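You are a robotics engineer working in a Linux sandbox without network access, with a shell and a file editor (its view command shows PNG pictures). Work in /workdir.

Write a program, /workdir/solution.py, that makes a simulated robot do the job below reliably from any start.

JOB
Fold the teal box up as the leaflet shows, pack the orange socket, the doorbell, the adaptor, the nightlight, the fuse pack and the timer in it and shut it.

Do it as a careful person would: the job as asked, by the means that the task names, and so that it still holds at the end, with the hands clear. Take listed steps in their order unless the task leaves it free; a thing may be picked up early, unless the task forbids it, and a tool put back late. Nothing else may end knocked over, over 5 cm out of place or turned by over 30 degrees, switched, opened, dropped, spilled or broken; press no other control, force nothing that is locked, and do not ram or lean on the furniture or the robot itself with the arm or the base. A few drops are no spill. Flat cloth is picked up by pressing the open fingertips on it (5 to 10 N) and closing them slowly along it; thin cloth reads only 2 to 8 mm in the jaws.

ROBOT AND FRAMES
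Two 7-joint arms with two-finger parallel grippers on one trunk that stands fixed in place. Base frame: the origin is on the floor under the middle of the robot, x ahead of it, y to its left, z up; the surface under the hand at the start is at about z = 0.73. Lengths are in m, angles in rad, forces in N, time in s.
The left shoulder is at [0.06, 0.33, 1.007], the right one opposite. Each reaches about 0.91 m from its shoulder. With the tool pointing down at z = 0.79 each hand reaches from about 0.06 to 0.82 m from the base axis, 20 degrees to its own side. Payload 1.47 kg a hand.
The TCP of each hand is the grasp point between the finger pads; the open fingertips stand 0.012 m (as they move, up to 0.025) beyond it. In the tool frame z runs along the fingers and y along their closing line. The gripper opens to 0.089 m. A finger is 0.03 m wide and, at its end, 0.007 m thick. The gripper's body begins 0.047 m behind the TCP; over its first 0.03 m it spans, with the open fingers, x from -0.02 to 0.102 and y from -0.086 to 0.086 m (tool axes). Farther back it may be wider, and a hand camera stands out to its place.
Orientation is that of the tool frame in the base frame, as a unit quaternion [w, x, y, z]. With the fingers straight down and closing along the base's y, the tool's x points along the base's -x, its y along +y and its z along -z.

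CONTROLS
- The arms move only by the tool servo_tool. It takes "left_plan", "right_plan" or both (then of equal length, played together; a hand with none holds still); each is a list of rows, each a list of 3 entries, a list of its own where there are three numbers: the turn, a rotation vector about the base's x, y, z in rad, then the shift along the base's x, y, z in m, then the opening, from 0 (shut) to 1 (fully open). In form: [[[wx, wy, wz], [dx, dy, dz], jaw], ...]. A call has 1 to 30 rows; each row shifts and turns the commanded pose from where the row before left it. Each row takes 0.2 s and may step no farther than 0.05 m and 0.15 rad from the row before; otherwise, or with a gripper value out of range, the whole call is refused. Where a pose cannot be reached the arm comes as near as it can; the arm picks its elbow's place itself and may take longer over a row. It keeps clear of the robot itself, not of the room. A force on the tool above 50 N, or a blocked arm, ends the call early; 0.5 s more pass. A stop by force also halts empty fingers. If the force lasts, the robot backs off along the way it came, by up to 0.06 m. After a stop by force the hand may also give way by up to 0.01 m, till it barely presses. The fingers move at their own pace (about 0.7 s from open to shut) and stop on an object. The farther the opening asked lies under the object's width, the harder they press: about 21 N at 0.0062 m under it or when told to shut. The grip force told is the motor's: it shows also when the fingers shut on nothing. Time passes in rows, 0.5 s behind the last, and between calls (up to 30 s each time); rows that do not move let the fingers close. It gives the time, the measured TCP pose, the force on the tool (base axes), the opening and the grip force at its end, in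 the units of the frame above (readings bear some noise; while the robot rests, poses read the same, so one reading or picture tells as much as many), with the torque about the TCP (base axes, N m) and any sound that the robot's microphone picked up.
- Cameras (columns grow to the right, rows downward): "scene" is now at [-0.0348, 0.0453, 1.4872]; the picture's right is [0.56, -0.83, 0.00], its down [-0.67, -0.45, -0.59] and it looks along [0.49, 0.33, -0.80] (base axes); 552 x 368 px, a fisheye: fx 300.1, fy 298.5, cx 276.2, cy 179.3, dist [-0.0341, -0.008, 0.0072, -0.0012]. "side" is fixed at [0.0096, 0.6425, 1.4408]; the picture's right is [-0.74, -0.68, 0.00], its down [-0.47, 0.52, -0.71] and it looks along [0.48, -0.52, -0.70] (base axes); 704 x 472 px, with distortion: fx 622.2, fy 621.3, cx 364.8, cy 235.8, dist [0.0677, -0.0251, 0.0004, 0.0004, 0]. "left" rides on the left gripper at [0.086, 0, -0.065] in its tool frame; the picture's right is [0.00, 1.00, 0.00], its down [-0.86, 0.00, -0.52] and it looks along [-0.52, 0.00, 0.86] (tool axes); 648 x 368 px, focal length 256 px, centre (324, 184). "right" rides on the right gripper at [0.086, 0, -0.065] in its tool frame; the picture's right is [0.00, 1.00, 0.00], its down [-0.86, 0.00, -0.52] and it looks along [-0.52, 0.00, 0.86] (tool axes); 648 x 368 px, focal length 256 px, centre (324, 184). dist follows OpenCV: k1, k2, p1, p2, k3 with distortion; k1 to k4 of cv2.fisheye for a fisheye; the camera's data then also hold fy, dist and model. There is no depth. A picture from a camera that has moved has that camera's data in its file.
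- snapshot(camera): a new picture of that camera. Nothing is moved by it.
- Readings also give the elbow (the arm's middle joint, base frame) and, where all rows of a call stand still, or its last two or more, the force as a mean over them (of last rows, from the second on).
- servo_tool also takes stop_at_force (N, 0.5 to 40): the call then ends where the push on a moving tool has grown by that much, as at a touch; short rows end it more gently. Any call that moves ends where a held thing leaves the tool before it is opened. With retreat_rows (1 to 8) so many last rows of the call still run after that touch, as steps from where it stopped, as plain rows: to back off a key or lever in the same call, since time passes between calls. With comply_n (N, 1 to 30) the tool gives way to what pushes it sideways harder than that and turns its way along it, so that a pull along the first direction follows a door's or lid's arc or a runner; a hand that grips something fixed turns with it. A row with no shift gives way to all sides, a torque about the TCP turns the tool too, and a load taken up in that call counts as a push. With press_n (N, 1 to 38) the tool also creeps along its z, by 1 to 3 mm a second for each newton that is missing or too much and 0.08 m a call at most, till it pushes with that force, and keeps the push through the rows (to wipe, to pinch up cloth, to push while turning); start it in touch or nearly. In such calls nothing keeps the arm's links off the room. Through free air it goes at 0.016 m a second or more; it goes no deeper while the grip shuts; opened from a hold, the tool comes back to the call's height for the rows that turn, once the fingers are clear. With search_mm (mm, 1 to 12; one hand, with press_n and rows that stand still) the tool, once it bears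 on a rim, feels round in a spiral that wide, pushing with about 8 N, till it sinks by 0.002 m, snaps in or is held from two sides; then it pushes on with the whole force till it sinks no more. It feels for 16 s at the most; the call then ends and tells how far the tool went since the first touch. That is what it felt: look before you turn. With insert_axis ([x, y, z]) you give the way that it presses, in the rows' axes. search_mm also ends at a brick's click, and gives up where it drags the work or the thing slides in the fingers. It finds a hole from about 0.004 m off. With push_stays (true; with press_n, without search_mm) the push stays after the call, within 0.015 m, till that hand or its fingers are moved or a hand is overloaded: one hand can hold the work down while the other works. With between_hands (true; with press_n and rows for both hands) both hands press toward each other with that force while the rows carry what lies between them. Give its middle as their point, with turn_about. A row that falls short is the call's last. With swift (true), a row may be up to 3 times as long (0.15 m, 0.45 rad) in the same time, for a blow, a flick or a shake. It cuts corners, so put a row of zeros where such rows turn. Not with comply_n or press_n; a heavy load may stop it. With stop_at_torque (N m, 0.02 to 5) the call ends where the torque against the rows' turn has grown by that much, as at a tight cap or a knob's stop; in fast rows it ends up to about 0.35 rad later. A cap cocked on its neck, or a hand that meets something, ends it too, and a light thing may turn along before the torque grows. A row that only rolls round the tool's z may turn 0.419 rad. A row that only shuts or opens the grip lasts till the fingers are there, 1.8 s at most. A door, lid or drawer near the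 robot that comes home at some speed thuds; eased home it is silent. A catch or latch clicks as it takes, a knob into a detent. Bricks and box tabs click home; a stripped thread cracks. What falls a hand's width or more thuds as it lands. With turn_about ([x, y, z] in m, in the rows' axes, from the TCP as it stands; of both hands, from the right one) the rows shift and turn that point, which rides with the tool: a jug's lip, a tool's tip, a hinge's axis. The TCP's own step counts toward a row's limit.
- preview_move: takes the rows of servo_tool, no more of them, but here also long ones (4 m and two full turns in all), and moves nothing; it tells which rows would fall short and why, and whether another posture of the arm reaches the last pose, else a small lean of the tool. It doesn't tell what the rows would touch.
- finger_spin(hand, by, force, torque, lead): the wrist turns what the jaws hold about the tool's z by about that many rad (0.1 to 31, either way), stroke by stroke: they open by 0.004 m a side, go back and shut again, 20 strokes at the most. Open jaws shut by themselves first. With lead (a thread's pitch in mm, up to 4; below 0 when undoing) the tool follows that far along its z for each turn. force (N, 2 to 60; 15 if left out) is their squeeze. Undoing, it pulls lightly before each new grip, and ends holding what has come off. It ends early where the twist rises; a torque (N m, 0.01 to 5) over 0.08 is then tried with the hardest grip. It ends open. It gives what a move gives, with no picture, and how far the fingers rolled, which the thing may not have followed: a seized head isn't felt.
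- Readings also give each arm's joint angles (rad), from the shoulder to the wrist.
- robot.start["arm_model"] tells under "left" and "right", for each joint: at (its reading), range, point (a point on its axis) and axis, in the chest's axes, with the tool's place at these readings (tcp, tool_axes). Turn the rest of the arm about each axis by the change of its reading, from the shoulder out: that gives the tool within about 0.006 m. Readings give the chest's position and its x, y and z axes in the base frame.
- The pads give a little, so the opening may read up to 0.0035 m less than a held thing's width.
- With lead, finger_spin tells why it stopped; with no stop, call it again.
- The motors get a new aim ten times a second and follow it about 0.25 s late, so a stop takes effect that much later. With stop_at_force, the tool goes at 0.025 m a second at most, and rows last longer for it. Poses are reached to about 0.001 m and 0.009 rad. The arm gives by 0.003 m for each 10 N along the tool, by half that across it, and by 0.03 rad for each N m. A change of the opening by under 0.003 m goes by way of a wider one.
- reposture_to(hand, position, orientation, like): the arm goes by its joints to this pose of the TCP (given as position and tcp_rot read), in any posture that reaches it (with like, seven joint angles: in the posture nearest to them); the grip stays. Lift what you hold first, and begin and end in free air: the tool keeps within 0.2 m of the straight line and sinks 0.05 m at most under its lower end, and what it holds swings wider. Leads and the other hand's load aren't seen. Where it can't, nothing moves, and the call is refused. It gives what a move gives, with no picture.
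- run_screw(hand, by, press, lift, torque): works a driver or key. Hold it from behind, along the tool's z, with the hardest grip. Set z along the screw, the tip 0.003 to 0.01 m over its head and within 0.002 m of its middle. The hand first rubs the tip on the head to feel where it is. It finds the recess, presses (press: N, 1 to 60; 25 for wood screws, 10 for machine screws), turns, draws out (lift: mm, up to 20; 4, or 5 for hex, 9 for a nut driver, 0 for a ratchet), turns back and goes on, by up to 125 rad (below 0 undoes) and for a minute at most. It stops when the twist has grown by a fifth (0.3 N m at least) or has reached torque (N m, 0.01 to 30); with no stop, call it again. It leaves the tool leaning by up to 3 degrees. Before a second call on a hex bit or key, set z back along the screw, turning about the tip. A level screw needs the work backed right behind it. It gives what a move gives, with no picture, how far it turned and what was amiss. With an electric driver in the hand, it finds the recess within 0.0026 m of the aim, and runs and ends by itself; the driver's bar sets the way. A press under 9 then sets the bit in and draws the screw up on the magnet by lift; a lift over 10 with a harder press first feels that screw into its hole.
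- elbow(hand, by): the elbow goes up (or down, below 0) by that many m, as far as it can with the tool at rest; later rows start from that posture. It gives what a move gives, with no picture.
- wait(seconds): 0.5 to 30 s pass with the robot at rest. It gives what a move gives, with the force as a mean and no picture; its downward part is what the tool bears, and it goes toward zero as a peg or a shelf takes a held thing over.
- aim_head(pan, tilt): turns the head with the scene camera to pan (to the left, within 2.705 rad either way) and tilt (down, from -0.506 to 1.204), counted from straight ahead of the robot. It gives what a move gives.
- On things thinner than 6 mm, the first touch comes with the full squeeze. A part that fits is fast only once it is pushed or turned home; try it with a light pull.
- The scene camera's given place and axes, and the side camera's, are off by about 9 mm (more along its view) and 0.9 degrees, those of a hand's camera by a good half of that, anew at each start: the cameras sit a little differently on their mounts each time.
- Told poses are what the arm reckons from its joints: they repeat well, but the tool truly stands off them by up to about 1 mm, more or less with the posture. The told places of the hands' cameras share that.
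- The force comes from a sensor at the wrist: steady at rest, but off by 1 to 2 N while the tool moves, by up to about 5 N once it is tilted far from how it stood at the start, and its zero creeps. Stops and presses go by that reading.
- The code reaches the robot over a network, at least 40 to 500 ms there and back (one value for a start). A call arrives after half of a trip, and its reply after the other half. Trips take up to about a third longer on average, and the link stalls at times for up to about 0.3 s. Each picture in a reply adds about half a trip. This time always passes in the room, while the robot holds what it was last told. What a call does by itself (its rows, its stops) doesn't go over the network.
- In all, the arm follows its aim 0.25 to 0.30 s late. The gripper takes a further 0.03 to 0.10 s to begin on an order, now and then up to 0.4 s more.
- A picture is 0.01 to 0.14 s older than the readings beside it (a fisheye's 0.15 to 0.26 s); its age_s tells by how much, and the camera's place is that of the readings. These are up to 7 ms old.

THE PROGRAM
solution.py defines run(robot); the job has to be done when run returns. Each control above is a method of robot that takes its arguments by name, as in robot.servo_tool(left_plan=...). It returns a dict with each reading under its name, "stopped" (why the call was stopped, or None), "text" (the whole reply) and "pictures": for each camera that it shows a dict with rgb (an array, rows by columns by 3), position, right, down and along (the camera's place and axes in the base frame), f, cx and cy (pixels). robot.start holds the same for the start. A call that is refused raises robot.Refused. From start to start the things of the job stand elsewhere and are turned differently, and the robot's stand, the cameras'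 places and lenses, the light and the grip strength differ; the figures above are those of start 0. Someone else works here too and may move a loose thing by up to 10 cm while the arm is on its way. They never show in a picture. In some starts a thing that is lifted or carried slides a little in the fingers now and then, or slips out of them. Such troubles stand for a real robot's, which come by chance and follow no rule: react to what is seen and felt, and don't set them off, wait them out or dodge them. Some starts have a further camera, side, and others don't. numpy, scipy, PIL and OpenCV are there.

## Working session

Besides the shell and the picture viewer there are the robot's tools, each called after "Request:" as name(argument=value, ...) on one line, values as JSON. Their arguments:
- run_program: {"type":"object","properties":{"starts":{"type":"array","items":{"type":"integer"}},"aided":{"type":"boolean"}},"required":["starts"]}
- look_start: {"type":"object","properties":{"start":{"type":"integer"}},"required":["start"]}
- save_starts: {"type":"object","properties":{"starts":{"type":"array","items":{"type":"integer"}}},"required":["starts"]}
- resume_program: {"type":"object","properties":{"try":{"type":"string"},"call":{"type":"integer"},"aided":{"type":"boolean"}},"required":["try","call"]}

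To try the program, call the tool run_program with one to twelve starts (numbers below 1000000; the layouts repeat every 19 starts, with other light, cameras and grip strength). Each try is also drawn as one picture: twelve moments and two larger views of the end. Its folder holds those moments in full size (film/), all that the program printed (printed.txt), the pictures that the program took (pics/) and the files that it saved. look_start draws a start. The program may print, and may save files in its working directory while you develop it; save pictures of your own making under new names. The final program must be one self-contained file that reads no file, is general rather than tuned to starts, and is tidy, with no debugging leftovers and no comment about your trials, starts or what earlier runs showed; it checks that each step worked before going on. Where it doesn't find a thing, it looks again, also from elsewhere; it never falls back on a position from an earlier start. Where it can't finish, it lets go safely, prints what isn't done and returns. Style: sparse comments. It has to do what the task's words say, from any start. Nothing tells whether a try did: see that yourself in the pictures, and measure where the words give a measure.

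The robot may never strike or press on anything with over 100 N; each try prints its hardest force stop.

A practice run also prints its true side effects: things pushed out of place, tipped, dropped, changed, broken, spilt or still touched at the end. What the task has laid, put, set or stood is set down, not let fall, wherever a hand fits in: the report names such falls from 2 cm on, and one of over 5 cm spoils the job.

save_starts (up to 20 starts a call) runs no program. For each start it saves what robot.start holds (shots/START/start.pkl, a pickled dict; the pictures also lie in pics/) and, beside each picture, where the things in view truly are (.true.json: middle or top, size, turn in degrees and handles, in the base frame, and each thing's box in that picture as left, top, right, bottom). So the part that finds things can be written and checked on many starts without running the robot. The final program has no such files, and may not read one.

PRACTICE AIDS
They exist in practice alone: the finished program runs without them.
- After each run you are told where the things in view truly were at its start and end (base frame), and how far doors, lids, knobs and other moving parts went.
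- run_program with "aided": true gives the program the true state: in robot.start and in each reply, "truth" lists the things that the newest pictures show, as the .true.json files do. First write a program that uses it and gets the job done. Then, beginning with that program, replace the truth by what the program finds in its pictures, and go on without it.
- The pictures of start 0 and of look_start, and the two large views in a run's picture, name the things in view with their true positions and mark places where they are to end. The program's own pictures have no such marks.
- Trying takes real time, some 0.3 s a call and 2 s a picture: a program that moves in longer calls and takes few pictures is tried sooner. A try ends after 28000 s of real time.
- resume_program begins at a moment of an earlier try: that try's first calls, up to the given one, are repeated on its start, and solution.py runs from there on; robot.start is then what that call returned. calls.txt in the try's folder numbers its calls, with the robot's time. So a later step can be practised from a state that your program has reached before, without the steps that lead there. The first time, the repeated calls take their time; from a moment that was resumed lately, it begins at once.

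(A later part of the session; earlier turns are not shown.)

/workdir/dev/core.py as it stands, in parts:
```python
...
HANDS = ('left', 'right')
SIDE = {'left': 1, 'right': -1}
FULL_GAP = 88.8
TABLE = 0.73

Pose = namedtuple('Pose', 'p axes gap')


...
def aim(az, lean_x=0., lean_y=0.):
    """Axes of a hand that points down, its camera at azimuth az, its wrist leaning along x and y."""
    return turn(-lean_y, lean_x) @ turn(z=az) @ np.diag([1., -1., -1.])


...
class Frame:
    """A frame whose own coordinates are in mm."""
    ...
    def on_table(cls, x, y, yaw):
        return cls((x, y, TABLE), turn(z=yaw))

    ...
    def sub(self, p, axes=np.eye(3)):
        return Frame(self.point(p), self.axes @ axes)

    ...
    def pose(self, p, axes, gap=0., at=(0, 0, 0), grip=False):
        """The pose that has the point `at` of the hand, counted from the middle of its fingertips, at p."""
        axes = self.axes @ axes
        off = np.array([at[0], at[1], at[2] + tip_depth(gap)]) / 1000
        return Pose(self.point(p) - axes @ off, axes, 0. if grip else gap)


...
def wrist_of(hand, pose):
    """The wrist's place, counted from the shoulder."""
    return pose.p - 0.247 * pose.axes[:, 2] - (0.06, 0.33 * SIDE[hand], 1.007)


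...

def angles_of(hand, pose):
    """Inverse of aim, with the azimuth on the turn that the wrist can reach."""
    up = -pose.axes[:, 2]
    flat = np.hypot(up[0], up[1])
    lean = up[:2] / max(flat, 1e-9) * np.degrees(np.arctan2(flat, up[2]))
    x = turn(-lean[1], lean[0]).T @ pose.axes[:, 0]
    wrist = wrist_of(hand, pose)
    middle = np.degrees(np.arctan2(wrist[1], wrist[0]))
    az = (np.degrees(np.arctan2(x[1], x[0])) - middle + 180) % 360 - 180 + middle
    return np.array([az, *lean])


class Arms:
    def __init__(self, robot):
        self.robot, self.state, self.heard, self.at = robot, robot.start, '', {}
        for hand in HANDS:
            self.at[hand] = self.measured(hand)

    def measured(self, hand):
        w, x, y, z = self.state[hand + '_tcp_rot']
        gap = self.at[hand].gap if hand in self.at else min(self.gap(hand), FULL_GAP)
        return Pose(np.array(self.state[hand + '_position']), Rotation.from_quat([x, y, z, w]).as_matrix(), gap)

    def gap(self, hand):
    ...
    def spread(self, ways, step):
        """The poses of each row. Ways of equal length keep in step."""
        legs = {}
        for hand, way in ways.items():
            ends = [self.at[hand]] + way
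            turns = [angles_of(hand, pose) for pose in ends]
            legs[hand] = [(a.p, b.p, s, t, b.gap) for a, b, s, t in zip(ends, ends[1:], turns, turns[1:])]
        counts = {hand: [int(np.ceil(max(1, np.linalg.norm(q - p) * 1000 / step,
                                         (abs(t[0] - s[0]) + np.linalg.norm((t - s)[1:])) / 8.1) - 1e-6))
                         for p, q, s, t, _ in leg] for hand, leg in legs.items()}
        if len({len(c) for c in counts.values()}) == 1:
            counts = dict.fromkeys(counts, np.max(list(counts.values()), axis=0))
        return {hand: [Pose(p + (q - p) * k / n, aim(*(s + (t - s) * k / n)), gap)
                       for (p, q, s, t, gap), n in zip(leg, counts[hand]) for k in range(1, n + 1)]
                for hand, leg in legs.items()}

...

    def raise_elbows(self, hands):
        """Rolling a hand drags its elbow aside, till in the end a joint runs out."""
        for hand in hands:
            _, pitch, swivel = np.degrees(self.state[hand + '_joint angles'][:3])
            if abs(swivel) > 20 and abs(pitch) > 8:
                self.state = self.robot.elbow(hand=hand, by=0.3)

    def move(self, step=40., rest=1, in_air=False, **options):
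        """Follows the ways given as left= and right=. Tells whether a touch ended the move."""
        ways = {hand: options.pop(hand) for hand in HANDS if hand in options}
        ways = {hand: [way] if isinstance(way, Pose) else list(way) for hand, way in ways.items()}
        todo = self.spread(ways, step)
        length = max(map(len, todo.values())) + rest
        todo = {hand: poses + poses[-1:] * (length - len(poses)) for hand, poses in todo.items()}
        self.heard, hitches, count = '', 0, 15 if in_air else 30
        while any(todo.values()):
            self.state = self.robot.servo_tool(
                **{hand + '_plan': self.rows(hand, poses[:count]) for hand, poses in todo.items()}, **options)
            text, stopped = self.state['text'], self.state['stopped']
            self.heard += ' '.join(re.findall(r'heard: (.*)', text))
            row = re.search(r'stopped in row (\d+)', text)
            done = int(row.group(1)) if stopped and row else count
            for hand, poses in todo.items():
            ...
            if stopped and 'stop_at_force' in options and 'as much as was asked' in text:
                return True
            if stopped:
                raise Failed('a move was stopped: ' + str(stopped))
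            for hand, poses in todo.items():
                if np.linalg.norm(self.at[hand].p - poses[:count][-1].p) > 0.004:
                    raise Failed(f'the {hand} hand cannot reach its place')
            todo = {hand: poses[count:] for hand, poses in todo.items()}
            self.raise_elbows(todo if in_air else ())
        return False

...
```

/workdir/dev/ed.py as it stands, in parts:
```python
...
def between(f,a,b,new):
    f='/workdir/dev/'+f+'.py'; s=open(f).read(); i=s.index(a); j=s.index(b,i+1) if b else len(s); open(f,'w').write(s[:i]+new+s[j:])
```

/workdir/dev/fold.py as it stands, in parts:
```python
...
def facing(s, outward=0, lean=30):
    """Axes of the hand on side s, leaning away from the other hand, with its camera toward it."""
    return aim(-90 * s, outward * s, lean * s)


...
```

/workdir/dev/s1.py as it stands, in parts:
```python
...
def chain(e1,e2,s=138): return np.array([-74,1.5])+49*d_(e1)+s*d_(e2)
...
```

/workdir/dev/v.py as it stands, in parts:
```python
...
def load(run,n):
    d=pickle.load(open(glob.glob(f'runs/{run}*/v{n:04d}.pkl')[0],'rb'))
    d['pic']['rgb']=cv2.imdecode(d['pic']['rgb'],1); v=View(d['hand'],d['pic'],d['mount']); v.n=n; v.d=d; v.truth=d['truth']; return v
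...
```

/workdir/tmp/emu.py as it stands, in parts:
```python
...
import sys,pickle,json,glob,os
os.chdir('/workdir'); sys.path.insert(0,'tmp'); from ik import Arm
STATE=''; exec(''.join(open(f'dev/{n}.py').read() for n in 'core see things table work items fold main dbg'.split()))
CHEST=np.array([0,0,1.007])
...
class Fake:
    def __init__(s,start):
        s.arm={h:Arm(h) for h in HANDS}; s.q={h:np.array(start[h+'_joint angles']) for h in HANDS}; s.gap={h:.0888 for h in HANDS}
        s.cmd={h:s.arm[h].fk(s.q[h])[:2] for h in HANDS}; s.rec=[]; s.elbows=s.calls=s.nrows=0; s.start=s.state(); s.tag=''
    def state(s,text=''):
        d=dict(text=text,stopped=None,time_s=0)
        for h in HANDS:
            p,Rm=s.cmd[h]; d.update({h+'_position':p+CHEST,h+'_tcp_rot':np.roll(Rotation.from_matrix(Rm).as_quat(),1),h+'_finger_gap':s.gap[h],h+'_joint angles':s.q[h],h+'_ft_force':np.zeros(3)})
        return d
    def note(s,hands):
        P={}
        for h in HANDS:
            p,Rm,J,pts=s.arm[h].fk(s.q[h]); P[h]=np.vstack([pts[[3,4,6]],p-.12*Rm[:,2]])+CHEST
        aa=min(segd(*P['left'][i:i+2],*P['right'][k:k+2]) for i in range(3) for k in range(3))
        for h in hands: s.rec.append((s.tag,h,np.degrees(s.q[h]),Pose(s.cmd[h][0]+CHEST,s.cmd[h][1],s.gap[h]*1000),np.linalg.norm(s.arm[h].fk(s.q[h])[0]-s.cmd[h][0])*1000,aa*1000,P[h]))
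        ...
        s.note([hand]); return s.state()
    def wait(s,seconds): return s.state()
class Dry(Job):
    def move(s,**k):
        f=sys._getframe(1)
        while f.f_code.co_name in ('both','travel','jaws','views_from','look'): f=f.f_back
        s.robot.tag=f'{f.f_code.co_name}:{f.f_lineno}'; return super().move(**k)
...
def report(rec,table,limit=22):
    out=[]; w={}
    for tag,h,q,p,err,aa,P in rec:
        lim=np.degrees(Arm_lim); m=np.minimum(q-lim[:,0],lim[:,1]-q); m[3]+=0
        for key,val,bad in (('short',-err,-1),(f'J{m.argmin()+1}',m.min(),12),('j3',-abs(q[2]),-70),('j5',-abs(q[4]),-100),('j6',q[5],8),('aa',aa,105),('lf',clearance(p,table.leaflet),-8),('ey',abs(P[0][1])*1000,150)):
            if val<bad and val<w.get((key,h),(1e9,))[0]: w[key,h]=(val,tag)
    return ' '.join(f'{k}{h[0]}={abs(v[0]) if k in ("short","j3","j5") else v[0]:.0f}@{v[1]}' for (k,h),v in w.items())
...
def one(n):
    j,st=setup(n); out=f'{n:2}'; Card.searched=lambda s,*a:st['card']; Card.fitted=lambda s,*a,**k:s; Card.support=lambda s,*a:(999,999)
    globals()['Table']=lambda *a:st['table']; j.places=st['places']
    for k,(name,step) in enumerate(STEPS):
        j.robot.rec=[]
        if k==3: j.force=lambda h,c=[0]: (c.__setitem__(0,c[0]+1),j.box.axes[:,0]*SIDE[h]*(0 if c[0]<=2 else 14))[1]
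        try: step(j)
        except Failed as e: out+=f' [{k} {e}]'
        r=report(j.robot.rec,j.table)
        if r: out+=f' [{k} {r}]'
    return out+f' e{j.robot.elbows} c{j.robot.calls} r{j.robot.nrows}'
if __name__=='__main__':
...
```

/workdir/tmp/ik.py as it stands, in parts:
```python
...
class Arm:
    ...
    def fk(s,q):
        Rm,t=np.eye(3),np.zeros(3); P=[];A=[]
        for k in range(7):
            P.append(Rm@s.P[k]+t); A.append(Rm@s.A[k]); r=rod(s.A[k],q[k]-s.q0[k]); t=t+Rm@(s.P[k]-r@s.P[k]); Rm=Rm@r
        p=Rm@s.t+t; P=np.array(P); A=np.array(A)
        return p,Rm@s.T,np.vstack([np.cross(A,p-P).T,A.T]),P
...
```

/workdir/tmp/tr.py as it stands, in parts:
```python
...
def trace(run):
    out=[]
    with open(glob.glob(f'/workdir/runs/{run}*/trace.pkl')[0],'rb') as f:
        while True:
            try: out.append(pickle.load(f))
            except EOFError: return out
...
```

```bash
cd /workdir && python3 - <<'E'
import sys; sys.path.insert(0,'dev'); from ed import *
sub('core','''def angles_of(hand, pose):
    """Inverse of aim, with the azimuth on the turn that the wrist can reach."""''','''def angles_of(hand, pose, twist=0.):
    """Inverse of aim, with the azimuth on the turn that is nearest to this twist of the wrist."""''')
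sub('core','''    middle = np.degrees(np.arctan2(wrist[1], wrist[0]))
    az =''','''    middle = np.degrees(np.arctan2(wrist[1], wrist[0])) + twist
    az =''')
sub('core','''            turns = [angles_of(hand, pose) for pose in ends]
''','''            twist = SIDE[hand] * np.degrees(self.state[hand + '_joint angles'][6]) / 2
            turns = [angles_of(hand, self.at[hand], twist)] + [angles_of(hand, pose) for pose in way]
''')
E
mkdir -p tmp/states && python3 - <<'E'
import pickle,glob,os,numpy as np
os.chdir('/workdir')
for d in sorted(glob.glob('runs/043_start*'))+sorted(glob.glob('runs/045_start*')):
    n=int(d.split('start')[1]); f=d+'/state1.pkl'
    if not os.path.exists(f): print('none',d); continue
    s=pickle.load(open(f,'rb'))
    if 'start' not in s:
        st=pickle.load(open(f'shots/{n}/start.pkl','rb')); s['start']={k:v for k,v in st.items() if 'joint' in k}
    pickle.dump(s,open(f'tmp/states/{n%19}.pkl','wb'))
print(sorted(int(f[:-4]) for f in os.listdir('tmp/states')))
for n in range(19):
    st=pickle.load(open(f'shots/{n}/start.pkl','rb')); print(n,*[(np.round(st[h+'_position'],2),np.degrees(st[h+'_joint angles']).round().astype(int)) for h in ('left','right')])
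E
```

```text
none runs/043_start31
none runs/045_start45
none runs/045_start47
[0, 1, 2, 3, 4, 5, 6, 8, 10, 11, 12, 13, 14, 15, 16, 17, 18]
0 (array([0.44, 0.46, 1.01]), array([-45, -15,  23, 124,   6,  70, 155])) (array([0.45, 0.09, 1.02]), array([  43,   19,    5,   84,   -2,   77, -132]))
1 (array([0.43, 0.45, 1.01]), array([-65, -24,  41, 128,  16,  72, 148])) (array([0.46, 0.02, 1.02]), array([  29,   10,   12,   95,   -2,   74, -138]))
2 (array([0.42, 0.2 , 1.07]), array([  64,  -25,  -35,  119,  -14,   82, -147])) (array([ 0.44, -0.15,  1.04]), array([  83,  -20,  -50,  116,  -15,   77, -141]))
3 (array([0.49, 0.21, 0.99]), array([ 105,  -31,  -76,  117,  -31,   74, -139])) (array([ 0.42, -0.18,  1.02]), array([  81,  -28,  -50,  124,  -21,   76, -139]))
4 (array([0.48, 0.22, 0.98]), array([  94,  -25,  -71,  121,  -25,   70, -146])) (array([ 0.44, -0.13,  1.06]), array([  56,  -10,  -26,  111,   -5,   78, -149]))
5 (array([0.44, 0.14, 1.05]), array([  42,  -11,  -14,  115,   -3,   76, -151])) (array([ 0.43, -0.18,  1.02]), array([  82,  -27,  -50,  123,  -21,   76, -139]))
6 (array([0.39, 0.25, 1.07]), array([  44,  -31,  -23,  125,  -12,   83, -155])) (array([ 0.46, -0.08,  0.99]), array([  26,   -1,    6,  115,    0,   66, -148]))
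7 (array([0.25, 0.68, 1.04]), array([-43, -16, -17, 120,  -5,  75, 122])) (array([ 0.39, -0.05,  1.06]), array([  36,  -10,    4,  112,    1,   78, -140]))
8 (array([0.47, 0.29, 1.  ]), array([  77,  -29,  -60,  124,  -26,   73, -152])) (array([ 0.38, -0.1 ,  1.07]), array([  50,  -17,  -12,  117,   -3,   79, -141]))
9 (array([0.45, 0.44, 1.02]), array([-40, -16,  21, 124,   6,  71, 159])) (array([ 0.46, -0.03,  1.04]), array([  29,    5,    8,   99,   -1,   76, -142]))
10 (array([0.41, 0.22, 1.07]), array([  59,  -28,  -32,  122,  -14,   83, -149])) (array([ 0.39, -0.06,  1.07]), array([  35,  -11,    4,  112,    1,   79, -141]))
11 (array([0.46, 0.28, 1.05]), array([  69,  -27,  -50,  118,  -21,   81, -154])) (array([ 0.43, -0.18,  1.01]), array([  82,  -27,  -50,  125,  -21,   74, -139]))
12 (array([0.5 , 0.32, 0.99]), array([  76,  -21,  -66,  120,  -20,   70, -162])) (array([ 0.48, -0.1 ,  1.02]), array([  24,    1,    5,  108,    0,   71, -151]))
13 (array([0.49, 0.22, 0.99]), array([ 103,  -33,  -74,  118,  -33,   75, -139])) (array([ 0.44, -0.16,  1.01]), array([  83,  -21,  -52,  123,  -17,   71, -141]))
14 (array([0.41, 0.21, 1.07]), array([  37,  -22,  -15,  121,   -6,   80, -156])) (array([ 0.45, -0.12,  0.98]), array([  37,   -6,   -8,  121,   -1,   65, -151]))
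15 (array([0.5, 0.4, 1. ]), array([-42,  -7,  31, 118,   4,  68, 167])) (array([ 0.46, -0.03,  0.96]), array([  19,    7,   18,  110,   -2,   64, -141]))
16 (array([0.43, 0.47, 1.  ]), array([-74, -23,  46, 126,  17,  71, 144])) (array([ 0.39, -0.03,  1.07]), array([  38,   -6,    4,  107,    0,   79, -138]))
17 (array([0.41, 0.22, 1.07]), array([  53,  -25,  -27,  121,  -11,   82, -151])) (array([ 0.42, -0.19,  1.01]), array([  81,  -30,  -50,  127,  -23,   75, -139]))
18 (array([0.53, 0.34, 0.98]), array([ -86,   27,   96,  115,  -29,   71, -159])) (array([ 0.46, -0.05,  0.97]), array([  26,    4,    9,  113,   -1,   63, -144]))
```

```bash
cd /workdir && time python3 tmp/emu.py 0 2 2>&1 | tail -20
```

```text
 0 [1 J4l=11@put_aside:848] [2 J4r=11@slide_blank:944] [3 j5r=151@lift_sides:967 j6r=5@look_down:930 J7r=0@lift_sides:967] [4 j5r=175@fold_sides:993 j6r=-1@fold_sides:996 shortr=4@fold_sides:996 J5r=0@fold_sides:993 J7r=0@fold_sides:993] [5 J4l=11@fold_ear:1016 J4r=11@fold_ear:1016] [10 J7l=7@leave_front:1113] [11 J4l=8@pack:893 J7l=2@pack:905] [12 lfr=-19@lower_lid:1233] [13 J4l=10@tuck_flap:1264 j6l=2@tuck_flap:1265 j5l=102@tuck_flap:1267] e28 c308 r2319
 2 [3 j5r=113@lift_sides:974] [4 j6r=7@fold_sides:993 j5r=121@fold_sides:994] [9 eyr=143@fold_flap:1194] [10 J7l=7@leave_front:1113] [11 J7l=4@pack:893] [13 j5l=122@tuck_flap:1267 j6l=-8@tuck_flap:1267 shortl=3@tuck_flap:1267] e15 c324 r2365
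real	0m8.811s
user	0m15.906s
sys	0m0.195s
```

```bash
cd /workdir && time python3 tmp/emu.py 2>&1 | sed -E 's/J4[lr]=(1[01]|9)@[a-z_]+:[0-9]+ ?//g; s/\[[0-9]+ \] ?//g' | cut -c1-420
```

```text
 0 [3 j5r=151@lift_sides:967 j6r=5@look_down:930 J7r=0@lift_sides:967] [4 j5r=175@fold_sides:993 j6r=-1@fold_sides:996 shortr=4@fold_sides:996 J5r=0@fold_sides:993 J7r=0@fold_sides:993] [10 J7l=7@leave_front:1113] [11 J4l=8@pack:893 J7l=2@pack:905] [12 lfr=-19@lower_lid:1233] [13 j6l=2@tuck_flap:1265 j5l=102@tuck_flap:1267] e28 c308 r2319
 1 [3 j5r=137@lift_sides:974 J7r=4@lift_sides:974] [4 j5r=153@fold_sides:994 j6r=1@fold_sides:993 J7r=0@fold_sides:993] [5 J4r=12@fold_ear:1015] [10 J7l=10@leave_front:1113] [11 J7l=8@pack:905 J4l=8@take:795] [13 j6l=-5@tuck_flap:1267 j5l=111@tuck_flap:1264 shortl=4@tuck_flap:1268] e25 c297 r2264
 2 [3 j5r=113@lift_sides:974] [4 j6r=7@fold_sides:993 j5r=121@fold_sides:994] [9 eyr=143@fold_flap:1194] [10 J7l=7@leave_front:1113] [11 J7l=4@pack:893] [13 j5l=122@tuck_flap:1267 j6l=-8@tuck_flap:1267 shortl=3@tuck_flap:1267] e15 c324 r2365
 3 [3 j5r=125@lift_sides:974] [4 j6r=3@fold_sides:993 j5r=137@fold_sides:994 J7r=5@fold_sides:994] [10 J7l=10@leave_front:1113] [11 J7l=8@pack:905] [13 j5l=111@tuck_flap:1267 j6l=-4@tuck_flap:1265] e17 c321 r2342
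 4 [3 j5r=114@lift_sides:974] [4 j6r=5@fold_sides:993 j5r=120@fold_sides:994] [8 j3l=74@fold_wings:1169] [13 j5l=175@look_across:1217 j6l=-95@look_across:1217 shortl=100@look_across:1217 j3l=114@look_across:1217 eyl=67@look_across:1217 aal=75@tuck_flap:1269 aar=81@tuck_flap:1271 J5l=0@look_across:1217 J7l=0@look_across:1217 J6l=0@look_across:1217] e21 c321 r2329
 5 [3 j5r=123@lift_sides:974] [4 j6r=3@fold_sides:993 j5r=134@fold_sides:994 J7r=9@fold_sides:994] [10 J7l=10@leave_front:1113] [11 J7l=9@pack:905] [13 j5l=111@tuck_flap:1267 j6l=-4@tuck_flap:1265] e21 c324 r2372
 6 [1 J4l=6@put_aside:848] [3 j5r=126@lift_sides:974] [4 j6r=2@fold_sides:993 j5r=138@fold_sides:994 J7r=5@fold_sides:994] [10 J7l=9@leave_front:1113] [11 J4l=8@take:795 J7l=10@pack:905] [12 lfr=-23@lower_lid:1232] [13 j5l=110@tuck_flap:1267 j6l=-3@tuck_flap:1265] e17 c326 r2395
 8 [3 j5r=130@lift_sides:974 J7r=7@lift_sides:974] [4 j6r=3@fold_sides:993 j5r=141@fold_sides:993 J7r=0@fold_sides:993] [10 J7l=10@leave_front:1113] [11 J7l=3@pack:905] [13 j5l=111@tuck_flap:1267 j6l=-4@tuck_flap:1265] e19 c305 r2302
10 [0 j3l=77@survey:650] [3 j5r=124@lift_sides:974] [4 j6r=3@fold_sides:993 j5r=136@fold_sides:994 J7r=7@fold_sides:994] [10 J7l=9@leave_front:1113] [11 J7l=11@pack:893] [13 j5l=111@tuck_flap:1267 j6l=-4@tuck_flap:1265] e23 c313 r2297
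11 [3 j5r=127@lift_sides:974 J7r=9@lift_sides:974] [4 j6r=3@fold_sides:993 j5r=136@fold_sides:993 J7r=5@fold_sides:993] [10 J7l=9@leave_front:1113] [13 j5l=111@tuck_flap:1267 j6l=-3@tuck_flap:1265] e14 c323 r2330
12 [3 j5r=126@lift_sides:974 J7r=10@lift_sides:974] [4 j6r=3@fold_sides:993 j5r=135@fold_sides:993 J7r=6@fold_sides:993] [10 J7l=9@leave_front:1113] [11 J7l=6@pack:905] [13 j6l=-5@tuck_flap:1267 j5l=111@tuck_flap:1264 shortl=4@tuck_flap:1268] e19 c297 r2253
13 [3 j5r=147@lift_sides:967 J7r=0@lift_sides:967 j6r=8@look_down:930] [4 j6r=-3@fold_sides:993 j5r=170@fold_sides:993 J7r=0@fold_sides:993] [10 J7l=7@leave_front:1113] [13 j5l=104@tuck_flap:1267 j6l=-0@tuck_flap:1265] e26 c312 r2283
14 [0 j3l=73@survey:650] [3 j5r=131@lift_sides:965 J7r=8@lift_sides:965] [4 j6r=-0@fold_sides:993 j5r=146@fold_sides:994 J7r=0@fold_sides:994] [10 J7l=5@leave_front:1113] [13 j5l=111@tuck_flap:1267 j6l=-4@tuck_flap:1265] e19 c319 r2316
15 [2 J4r=4@slide_blank:944] [3 j5r=146@lift_sides:967 J7r=0@lift_sides:967] [4 j6r=-1@fold_sides:993 j5r=166@fold_sides:993 J7r=0@fold_sides:993] [10 J7l=8@leave_front:1113] [13 j5l=106@tuck_flap:1267 j6l=-1@tuck_flap:1265] e27 c312 r2297
16 [1 the table could not be cleared] [3 j5r=141@lift_sides:974 J7r=1@lift_sides:974] [4 j5r=158@fold_sides:993 j6r=1@fold_sides:993 J7r=0@fold_sides:993] [10 J7l=9@leave_front:1113] [11 J4l=8@take:795 J7l=2@pack:905] [13 j5l=108@tuck_flap:1267 j6l=-2@tuck_flap:1265] e23 c418 r2607
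17 [1 J4l=12@set_down:809 lfl=-25@put_aside:848] [3 j5r=127@lift_sides:974 J7r=10@lift_sides:965] [4 j6r=2@fold_sides:993 j5r=140@fold_sides:994 J7r=4@fold_sides:994] [10 J7l=10@leave_front:1113] [11 J7l=9@pack:905 J4l=12@take:795] [13 J4l=12@tuck_flap:1261 j5l=111@tuck_flap:1267 j6l=-4@tuck_flap:1265] e24 c326 r2392
18 [3 j5r=123@lift_sides:965 J7r=11@lift_sides:965] [4 j6r=4@fold_sides:993 j5r=134@fold_sides:994 J7r=8@fold_sides:994] [10 J7l=1@leave_front:1113] [13 j5l=111@tuck_flap:1267 j6l=-4@tuck_flap:1265] e17 c304 r2269
real	1m18.469s
user	2m30.556s
sys	0m0.368s
```

```bash
cd /workdir && cp solution.py tmp/solution_dbg_prev.py && python3 - <<'E'
import pickle,numpy as np
M=pickle.load(open('/workdir/shots/0/start.pkl','rb'))['arm_model']
np.set_printoptions(precision=3,suppress=True,linewidth=200)
for h in M:
    if not isinstance(M[h],dict): print(h,M[h]); continue
    for k,v in M[h].items(): print(h,k,np.array(v).tolist() if k in('at','tcp') else np.array(v).round(3).tolist())
E
cat > tmp/chain.py <<'E'

class Chain:
    """An arm's joints."""

    def __init__(self, model):
        self.zero, self.points, self.axes, self.tcp = (np.array(model[key]) for key in ('at', 'point', 'axis', 'tcp'))

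    def tool(self, joints):
        """The turn of the tool since the start, and its place."""
        turns, p, whole = Rotation.from_rotvec(self.axes * (joints - self.zero)[:, None]).as_matrix(), self.tcp, np.eye(3)
        for point, axes in zip(self.points[::-1], turns[::-1]):
            p, whole = point + axes @ (p - point), axes @ whole
        return p, whole

    def near(self, joints, want):
        def errors(x):
            q, turned = self.tool(x)
            return np.concatenate([1000 * (q - p), 200 * (turned - axes).ravel(), want(x)])
        p, axes = self.tool(joints)
        return least_squares(errors, joints).x
E
cat dev/core.py tmp/chain.py > solution.py && cat >> solution.py <<'E'
def run(robot):
    a=Arms(robot); np.set_printoptions(precision=1,suppress=True,linewidth=200)
    for hand in HANDS:
        c=Chain(robot.start['arm_model'][hand])
        for j3 in (0,-30,-60,40,0):
            q=np.array(a.state[hand+'_joint angles']); like=c.near(q,lambda x:[3*(x[2]-np.radians(j3))]); t=a.state['time_s']; p=np.array(a.state[hand+'_position'])
            try: a.state=robot.reposture_to(hand=hand,position=list(a.state[hand+'_position']),orientation=list(a.state[hand+'_tcp_rot']),like=like.tolist())
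            except robot.Refused as e: print('refused',e); continue
            print(hand,np.degrees(q),np.degrees(like),np.degrees(a.state[hand+'_joint angles']-like),round(a.state['time_s']-t,1),1000*(a.state[hand+'_position']-p),a.state['stopped'],[l for l in a.state['text'].split('\n') if not l.startswith(('left_','right_','time','chest','head'))])
E
```

```text
left at [-0.78348, -0.26459, 0.4023, 2.16526, 0.10908, 1.2233, 2.71119]
left range [[-3.054, 3.054], [-2.025, 2.059], [-3.054, 3.054], [-0.052, 3.159], [-3.054, 3.054], [-1.658, 3.107], [-3.054, 3.054]]
left point [[0.06, 0.33, 0.0], [0.06, 0.33, 0.0], [0.006, 0.276, 0.283], [0.053, 0.294, 0.295], [0.373, 0.432, 0.251], [0.373, 0.432, 0.251], [0.442, 0.464, 0.154]]
left axis [[0.0, 0.0, -1.0], [-0.706, 0.708, 0.0], [0.185, 0.185, -0.965], [-0.382, 0.919, 0.102], [-0.854, -0.393, 0.341], [-0.418, 0.908, 0.0], [0.0, 0.0, 1.0]]Traceback (most recent call last):
  File "<stdin>", line 6, in <module>
numpy._core._exceptions._UFuncOutputCastingError: Cannot cast ufunc 'multiply' output from dtype('float64') to dtype('bool') with casting rule 'same_kind'
```

Request:
run_program(starts=[3], aided=true)

```text
start 3: the program ran to its end; ended at 20 s after 10 calls; force stops 0; side effects: none; picture: runs/046_start3/film.png
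truly, at the start (base frame, m): teal box middle [0.452, -0.196, 0.731], turned -163.0 degrees; orange socket middle [0.392, 0.067, 0.74], turned 91.0 degrees; teal box inside top [0.452, -0.198, 0.733], turned -163.0 degrees; doorbell middle [0.519, 0.03, 0.74], turned 76.0 degrees; adaptor middle [0.522, 0.115, 0.74], turned -139.0 degrees; nightlight middle [0.309, 0.106, 0.74], turned 179.0 degrees; fuse pack middle [0.646, 0.147, 0.74], turned 70.0 degrees; timer middle [0.631, -0.033, 0.74], turned -97.0 degrees; teal box front wall middle [0.423, -0.102, 0.731], turned to -0.0 degrees (shut 90.0, open 0.0); teal box right side middle [0.341, -0.23, 0.731], turned to 0.0 degrees (shut 90.0, open 0.0); teal box wall top middle [0.415, -0.075, 0.731], turned to -0.0 degrees (shut 90.0, open 0.0); teal box back wall middle [0.481, -0.29, 0.731], turned to -0.0 degrees (shut 90.0, open 0.0); teal box right front ear middle [0.312, -0.135, 0.731], turned to -0.0 degrees (shut 90.0, open 0.0); teal box inner wall middle [0.406, -0.049, 0.731], turned to -0.0 degrees (shut 90.0, open 0.0); teal box left side middle [0.563, -0.162, 0.731], turned to 0.0 degrees (shut 90.0, open 0.0); teal box right back ear middle [0.37, -0.324, 0.731], turned to 0.0 degrees (shut 90.0, open 0.0)
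truly, at the end (base frame, m): teal box middle [0.452, -0.196, 0.731], turned -163.0 degrees; orange socket middle [0.392, 0.067, 0.74], turned 91.0 degrees; teal box inside top [0.452, -0.198, 0.733], turned -163.0 degrees; doorbell middle [0.519, 0.03, 0.74], turned 76.0 degrees; adaptor middle [0.522, 0.115, 0.74], turned -139.0 degrees; nightlight middle [0.309, 0.106, 0.74], turned 179.0 degrees; fuse pack middle [0.646, 0.147, 0.74], turned 70.0 degrees; timer middle [0.631, -0.033, 0.74], turned -97.0 degrees; teal box front wall middle [0.423, -0.102, 0.731], turned to -0.0 degrees (shut 90.0, open 0.0); teal box right side middle [0.341, -0.23, 0.731], turned to 0.0 degrees (shut 90.0, open 0.0); teal box wall top middle [0.415, -0.075, 0.731], turned to -0.0 degrees (shut 90.0, open 0.0); teal box back wall middle [0.481, -0.29, 0.731], turned to -0.0 degrees (shut 90.0, open 0.0); teal box right front ear middle [0.312, -0.135, 0.731], turned to -0.0 degrees (shut 90.0, open 0.0); teal box inner wall middle [0.406, -0.049, 0.731], turned to -0.0 degrees (shut 90.0, open 0.0); teal box left side middle [0.563, -0.162, 0.731], turned to 0.0 degrees (shut 90.0, open 0.0); teal box right back ear middle [0.37, -0.324, 0.731], turned to 0.0 degrees (shut 90.0, open 0.0)
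truly, parts that move: teal box front wall turns from 90 (shut) to 0 (open) degrees: -0 at the start, -0 to -0 on the way, -0 at the end; teal box right side turns from 90 (shut) to 0 (open) degrees: 0 at the start, 0 to 0 on the way, 0 at the end; teal box wall top turns from 90 (shut) to 0 (open) degrees: -0 at the start, -0 to -0 on the way, -0 at the end; teal box back wall turns from 90 (shut) to 0 (open) degrees: -0 at the start, -0 to -0 on the way, -0 at the end; teal box right front ear turns from 90 (shut) to 0 (open) degrees: -0 at the start, -0 to -0 on the way, -0 at the end; teal box inner wall turns from 90 (shut) to 0 (open) degrees: -0 at the start, -0 to -0 on the way, -0 at the end; teal box left side turns from 90 (shut) to 0 (open) degrees: 0 at the start, 0 to 0 on the way, 0 at the end; teal box right back ear turns from 90 (shut) to 0 (open) degrees: 0 at the start, 0 to 0 on the way, 0 at the end
left [ 105.2  -31.1  -75.9  116.6  -31.4   74.3 -139.1] [  16.1   -4.4    0.   118.3   -0.    66.1 -163.9] [ 2.4  0.  -2.4 -0.   0.   0.   0. ] 2.6 [-0.1 -0.3 -0.2] None []
left [  18.5   -4.4   -2.4  118.3    0.    66.2 -163.9] [  47.    -5.1  -30.   118.3   -2.6   66.2 -161.9] [-3.   0.1  2.9  0.1  0.2 -0.1 -0.1] 1.4 [-0.2 -0.1 -0.1] None []
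left [  44.    -5.   -27.1  118.4   -2.4   66.2 -162. ] [  79.2   -9.2  -60.   118.2   -8.6   66.7 -157. ] [-2.4  0.7  2.1 -0.   0.7 -0.  -0.5] 1.5 [ 0.1  0.  -0.2] None []
left [  76.8   -8.5  -57.9  118.2   -7.9   66.7 -157.5] [ -25.4   -5.7   40.   118.3    3.9   66.3 -167. ] [ 4.   0.3 -3.5  0.  -0.7 -0.1  0.5] 2.8 [ 0.1 -0.5 -0.3] None []
left [ -21.5   -5.4   36.5  118.3    3.2   66.2 -166.5] [  16.3   -4.3    0.   118.3   -0.3   66.1 -163.7] [-5.2 -0.1  5.   0.   0.4  0.  -0.3] 1.6 [-0.2  0.3  0.3] None []
right [  81.5  -27.7  -49.7  124.   -21.5   75.8 -139.2] [  21.8  -16.4    0.   124.9   -0.1   71.6 -158.1] [ 0.8  0.2 -0.7 -0.2 -0.3  0.1  0.1] 2.0 [0.4 0.1 0. ] None []
right [  22.6  -16.2   -0.7  124.7   -0.4   71.7 -158. ] [  56.1  -19.   -30.   124.5  -10.    72.6 -149.5] [-1.5  0.3  1.5  0.1  0.4 -0.1 -0.4] 1.5 [-0.1 -0.1  0.2] None []
right [  54.6  -18.8  -28.5  124.6   -9.6   72.5 -149.9] [ 102.8  -44.7  -60.   122.   -37.9   85.8 -124.9] [-2.1  2.   0.5  0.3  1.8 -1.6 -1.4] 1.8 [0.2 0.2 0.1] None []
right [ 100.7  -42.7  -59.5  122.3  -36.1   84.2 -126.2] [ -24.7  -22.2   40.   124.4   14.5   73.4 -171. ] [ 0.2 -0.  -0.3  0.1  0.1 -0.  -0.1] 3.3 [ 0.  -0.2  0.7] None []
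right [ -24.5  -22.2   39.7  124.5   14.6   73.4 -171.1] [  21.7  -16.4   -0.   124.9    0.    71.5 -158.2] [ 0.2 -0.1 -0.2 -0.  -0.  -0.1 -0.1] 1.8 [ 0.3 -0.2  0.2] None []
```

```bash
cd /workdir && cat > tmp/fam.py <<'E'
import sys; sys.argv=sys.argv[:1]; exec(open('/workdir/tmp/emu.py').read().split("if __name__")[0]); exec(open('tmp/chain.py').read())
from ik import M
np.set_printoptions(precision=0,suppress=True)
def family(h,pose):
    a=Arm(h); out=[]
    for j3 in (-70,-45,-20,0,20,45,70):
        w=wrist_of(h,pose); azw=np.arctan2(w[1],w[0]); tw=np.radians(angles_of(h,pose)[0])-azw
        def err(x):
            p,Rm,_,_=a.fk(x); return np.r_[1000*(p+CHEST-pose.p),200*(Rm-pose.axes).ravel(),3*(x[2]-np.radians(j3))]
        q=least_squares(err,[-SIDE[h]*azw-np.radians(j3),-.3,np.radians(j3),2.2,0,1,SIDE[h]*tw]).x
        print('  ',np.degrees(q),'elbow',(a.fk(q)[3][3]+CHEST)*1000)
for x in (.36,.45):
    b=Frame.on_table(x,0,0); print('sides',x); family('right',b.pose((-60,0,30),facing(-1,20,30),32))
b=Frame.on_table(.36,0,90); print('tuck'); family('left',b.pose((0,70,75),aim(90,20,35)))
E
python3 tmp/fam.py
```

```text
sides 0.36
   [113.  38. -70. 163. -44. -51.  14.] elbow [  30. -130. 1226.]
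   [ 92.  19. -45. 167. -24. -40. -13.] elbow [  93. -198. 1271.]
   [ 69.  15. -20. 168. -12. -38. -26.] elbow [ 119. -223. 1278.]
   [ 51.  14.  -0. 168.  -5. -38. -34.] elbow [ 135. -236. 1279.]
   [ 33.  14.  20. 168.   3. -38. -42.] elbow [ 151. -249. 1279.]
   [ 11.  19.  45. 168.  15. -39. -55.] elbow [ 179. -268. 1273.]
   [ -9.  36.  70. 165.  38. -47. -83.] elbow [ 251. -309. 1235.]
sides 0.45
   [ 163. -137.  -70.  137.   38. -105. -183.] elbow [ 278. -346.  805.]
   [ 74.  27. -45. 151. -49. -40.  -0.] elbow [ 141. -180. 1251.]
   [ 52.  20. -20. 154. -37. -33. -17.] elbow [ 166. -225. 1265.]
   [ 34.  19.   0. 155. -26. -31. -29.] elbow [ 179. -250. 1268.]
   [ 17.  19.  20. 157. -13. -29. -42.] elbow [ 192. -271. 1267.]
   [ -3.  24.  45. 157.   8. -29. -64.] elbow [ 215. -301. 1260.]
   [ -19.   41.   70.  153.   43.  -36. -103.] elbow [ 269. -351. 1218.]
tuck
   [ 127.  -21.  -70.  159. -110.   36.  -27.] elbow [ 154.  371. 1286.]
   [ 102.  -10.  -45.  158. -111.   25.  -20.] elbow [  99.  334. 1302.]
   [  77.   -7.  -20.  157. -111.   21.  -18.] elbow [  80.  321. 1304.]
   [-25. -46.  81. 164. -56. -26. -52.] elbow [-103.  197. 1217.]
   [-25. -46.  81. 164. -56. -26. -52.] elbow [-103.  197. 1217.]
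   [-25. -46.  81. 164. -56. -26. -52.] elbow [-103.  196. 1217.]
   [-25. -46.  82. 164. -56. -26. -52.] elbow [-104.  196. 1217.]
```

```bash
cd /workdir && python3 - <<'E'
import sys; sys.path.insert(0,'dev'); from ed import *
sub('core','''class Arms:
    def __init__(self, robot):
        self.robot, self.state, self.heard, self.at = robot, robot.start, '', {}
''','''class Chain:
    """An arm's joints."""

    def __init__(self, model):
        self.zero, self.points, self.axes, self.tcp = (np.array(model[key]) for key in ('at', 'point', 'axis', 'tcp'))

    def tool(self, joints):
        """The tool's place and its turn since the start, as one vector."""
        turns = Rotation.from_rotvec(self.axes * (joints - self.zero)[:, None]).as_matrix()
        p, whole = self.tcp, np.eye(3)
        for point, axes in zip(self.points[::-1], turns[::-1]):
            p, whole = point + axes @ (p - point), axes @ whole
        return np.append(1000 * p, 200 * whole)

    def eased(self, joints):
        """A posture nearby that has the tool at the same pose and the joints clearly more at ease, or None."""
        def errors(x):
            return np.append(self.tool(x) - pose, (np.degrees(x) / EASE) ** 2 / 10)
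        pose = self.tool(joints)
        best = least_squares(errors, joints, bounds=(joints - 0.45, joints + 0.45), max_nfev=60)
        return best.x if np.sum(errors(joints) ** 2 - best.fun ** 2) > 0.003 else None


class Arms:
    def __init__(self, robot):
        self.robot, self.state, self.heard, self.at = robot, robot.start, '', {}
        self.chains = {hand: Chain(robot.start['arm_model'][hand]) for hand in HANDS}
''')
between('core','    def raise_elbows','    def move','''    def ease(self, hand):
        """Turning a hand drags its elbow aside, till in the end a joint runs out. This takes the elbow back."""
        for step in range(4):
            like = self.chains[hand].eased(np.array(self.state[hand + '_joint angles']))
            if like is None:
                return
            try:
                self.state = self.robot.reposture_to(
                    hand=hand, position=self.at[hand].p.tolist(), like=like.tolist(),
                    orientation=np.roll(Rotation.from_matrix(self.at[hand].axes).as_quat(), 1).tolist())
            except self.robot.Refused:
                return

''')
sub('core','''            self.raise_elbows(todo if in_air else ())
''','''            for hand in todo if in_air else ():
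                self.ease(hand)
''')
sub('core','15 if in_air else 30','CHUNK if in_air else 30')
sub('core','TABLE = 0.73\n','TABLE = 0.73\nEASE = 110, 90, 55, 999, 55, 999, 130\nCHUNK = 6\n')
s=open('tmp/emu.py').read()
s=s.replace("s.start=s.state(); s.tag=''","s.start={**s.state(),'arm_model':M}; s.tag=''; s.dev=0").replace('from ik import Arm','from ik import Arm,M')
s=s.replace("    def wait(s,seconds)","""    class Refused(Exception): pass
    def reposture_to(s,hand,position,orientation,like):
        a=s.arm[hand]; s.elbows+=1; q=a.go(np.array(like),*s.cmd[hand]); s.dev=max(s.dev,1000*np.linalg.norm(a.fk((q+s.q[hand])/2)[0]-s.cmd[hand][0]))
        s.q[hand]=q; s.note([hand]); return s.state()
    def wait(s,seconds)""")
s=s.replace("m[3]+=0","m[3]+=10").replace("('j3',-abs(q[2]),-70),('j5',-abs(q[4]),-100),('j6',q[5],8),","('j3',-abs(q[2]),-100),('j5',-abs(q[4]),-125),")
s=s.replace("r{j.robot.nrows}'","r{j.robot.nrows} dev{j.robot.dev:.0f}'").replace("CHEST=","exec(os.environ.get('X',''))\nCHEST=",1)
open('tmp/emu.py','w').write(s)
E
time python3 tmp/emu.py 0 4 13 1 2>&1 | cut -c1-420
```

```text
 0 [3 j5r=136@lift_sides:998 j3r=103@lift_sides:998] [4 j5r=156@fold_sides:1026 J7r=0@fold_sides:1026] [9 shortr=76@fold_flap:1227 j3r=131@fold_flap:1229] [10 j3r=138@look_across:1250 j3l=132@leave_front:1146 eyl=109@leave_front:1146 J7l=6@look_across:1250 J7r=9@look_across:1250] [11 j3r=130@pack_all:942 J7l=1@pack:926 j3l=120@take:814] [12 j3r=128@lower_lid:1265 lfr=-19@lower_lid:1266] [13 j5l=146@look_across:1250 e
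 4 [10 eyl=136@leave_front:1146] e20 c421 r2329 dev3
13 [3 eyl=147@lift_sides:998 j5r=132@lift_sides:998 j3r=105@lift_sides:998] [4 j5r=150@fold_sides:1026 J7r=3@fold_sides:1026 eyr=148@fold_sides:1027] [7 j3r=114@fold_back:1162] [10 j3l=135@leave_front:1146 eyl=109@leave_front:1146 J7l=8@look_across:1250] [11 J7l=8@take:814 j3l=119@take:814] e57 c411 r2283 dev7
 1 [3 J7r=12@lift_sides:998 j5r=131@lift_sides:998 shortr=9@look_down:963] [4 j5r=147@fold_sides:1026 J7r=0@fold_sides:1026 j3r=134@look_down:963 J1r=3@fold_sides:1029 eyr=142@look_down:963] [10 j3l=134@leave_front:1146 eyl=86@look_across:1250] [11 J7l=4@pack:926] [13 eyl=53@look_across:1250 j3l=110@tuck_flap:1302 j5l=141@look_across:1250 aal=99@tuck_flap:1302 aar=103@tuck_flap:1304 J6l=0@look_across:1250 shortl=115@
real	0m28.125s
user	0m55.044s
sys	0m0.156s
```

```bash
cd /workdir && for n in 21 32; do echo "== $n"; grep -E 'lift_sides|fold_sides|look_down' runs/044_start$n/log.txt | head -34 | awk 'NR<5||NR%3==0||NR>17' | head -18 | sed -E 's/\|l .*\|r/|r/; s/F\[[^]]*\]//' | cut -c1-190; done; for d in runs/043_start*; do echo $d $(awk '/^== 3/,/^== 5/' $d/log.txt | grep -c 'out of reach'); done
```

```text
== 21
== 32
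runs/043_start19 0
runs/043_start20 0
runs/043_start21 0
runs/043_start23 0
runs/043_start24 0
runs/043_start25 0
runs/043_start27 0
runs/043_start29 0
runs/043_start31 0
runs/043_start32 0
runs/043_start34 0
runs/043_start35 0
```

```bash
cd /workdir && cat tmp/tr.py; cat dev/ghost.py; python3 - <<'E'
import sys; sys.path.insert(0,'/workdir/tmp'); from tr import trace,tags
import numpy as np
for run in ('044_start32','044_start21'):
    T=list(trace(run)); print(run,len(T))
    for n,k,kw,r in T:
        q=np.degrees(r['right_joint angles'])
        if abs(q[4])>120 and n%3==0: print(n,q.round().astype(int),np.round(r['right_position'],2),'reach' in r['text'])
E
```

```text
import pickle,sys,glob,re,numpy as np
def trace(run):
    out=[]
    with open(glob.glob(f'/workdir/runs/{run}*/trace.pkl')[0],'rb') as f:
        while True:
            try: out.append(pickle.load(f))
            except EOFError: return out
def tags(run):
    return {int(m[1]):m[2] for m in re.finditer(r'^\[(\d+) \d+\] (\S+)',open(glob.glob(f'/workdir/runs/{run}*/log.txt')[0]).read(),re.M)}
if __name__=='__main__':
    run,h=sys.argv[1:3]; T=tags(run); last=None; thr=float(sys.argv[3]) if len(sys.argv)>3 else 25
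    for n,k,kw,r in trace(run):
        q=np.degrees(r[h+'_joint angles']); short=h+' hand out' in r['text']
        if last is None or abs(q-last).max()>thr or short:
            print(n,T.get(n,''),' '.join(f'{a:.0f}' for a in q),'SHORT '+re.search(r'\(row.*',r['text'])[0][:70] if short else ''); last=q

class Ghost(Dbg):
    def move(s,**k):
        k.pop('stop_at_force',0); k['step']=max(k.get('step',40),25); k['rest']=0
        try: return super().move(**k)
        except Failed as e: log('   SHORT')
    def gap(s,h): return 9
    def force(s,h): return s.box.axes[:,0]*SIDE[h]*13 if s.card else np.zeros(3)
    def wait(s,t): pass
    def measure(s,*a): return s.card.angles
def run(robot):
    global TABLE
    job=Ghost(robot)
    try:
        job.survey(); TABLE+=0.04
        job.card=Card(Frame.on_table(*job.box.origin[:2],job.box.yaw))
        for k,(name,step) in enumerate(STEPS):
            log('==',k,name)
            if k not in (0,1,11): step(job)
            if k==11: job.travel(right=job.box.pose((-270, 20, 200), aim(180), FULL_GAP),left=job.box.pose((250, 20, 150), aim(0)))
    except Exception as e: log('== FAILED',traceback.format_exc())
044_start32 152
36 [  43   32  -34  101 -123  -60   69] [ 0.47 -0.05  0.89] False
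48 [  51   -1  -26  140 -133  -38   79] [ 0.29 -0.05  0.89] False
54 [  40   23  -39  116 -126  -58   59] [ 0.44 -0.13  0.89] False
57 [  48   -4  -34  145 -138  -46   74] [ 0.26 -0.12  0.89] False
93 [  24   22  -50  132 -122  -75  115] [ 0.38 -0.25  0.91] False
96 [  16   24  -57  120 -131  -90  115] [ 0.38 -0.35  0.97] False
99 [  83   27 -108  109 -153  -81  148] [ 0.38 -0.33  1.04] False
102 [  83   27 -108  109 -153  -81  148] [ 0.38 -0.33  1.04] False
105 [  42   27  -48   79 -163  -95  175] [ 0.43 -0.25  1.05] True
108 [  64   37  -41   61 -175  -95  115] [ 0.42 -0.08  1.06] True
111 [ 139   46 -122  112 -149  -77   12] [ 0.27 -0.09  1.07] False
114 [  82   34  -50   72 -174  -95  118] [ 0.34 -0.06  1.06] False
117 [ 142   39 -147  127 -151  -73  -36] [ 0.3  -0.22  1.07] False
120 [  83   53 -121  119 -140  -86  112] [ 0.36 -0.31  1.03] False
123 [  77   51 -100   94 -130  -95  158] [ 0.43 -0.17  1.03] False
126 [  57   22  -78  131 -121  -77  125] [ 0.38 -0.22  0.94] False
129 [  89   43 -108  104 -140  -92  157] [ 0.38 -0.2   1.05] False
132 [  69   53 -115  113 -133  -95  175] [ 0.38 -0.32  1.04] True
135 [  69   53 -115  113 -133  -95  175] [ 0.38 -0.32  1.04] False
138 [  69   53 -115  113 -133  -95  175] [ 0.38 -0.32  1.04] True
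141 [  69   54 -116  114 -133  -94  176] [ 0.38 -0.32  1.03] True
144 [  70   55 -115  116 -131  -94  175] [ 0.38 -0.31  1.02] True
147 [  76   60 -116  124 -125  -95  176] [ 0.37 -0.27  0.99] True
150 [  77   60 -116  125 -124  -94  175] [ 0.37 -0.27  0.99] True
153 [  77   61 -116  125 -124  -94  175] [ 0.37 -0.27  0.99] True
156 [  77   61 -116  125 -124  -94  175] [ 0.37 -0.27  0.99] False
044_start21 155
```

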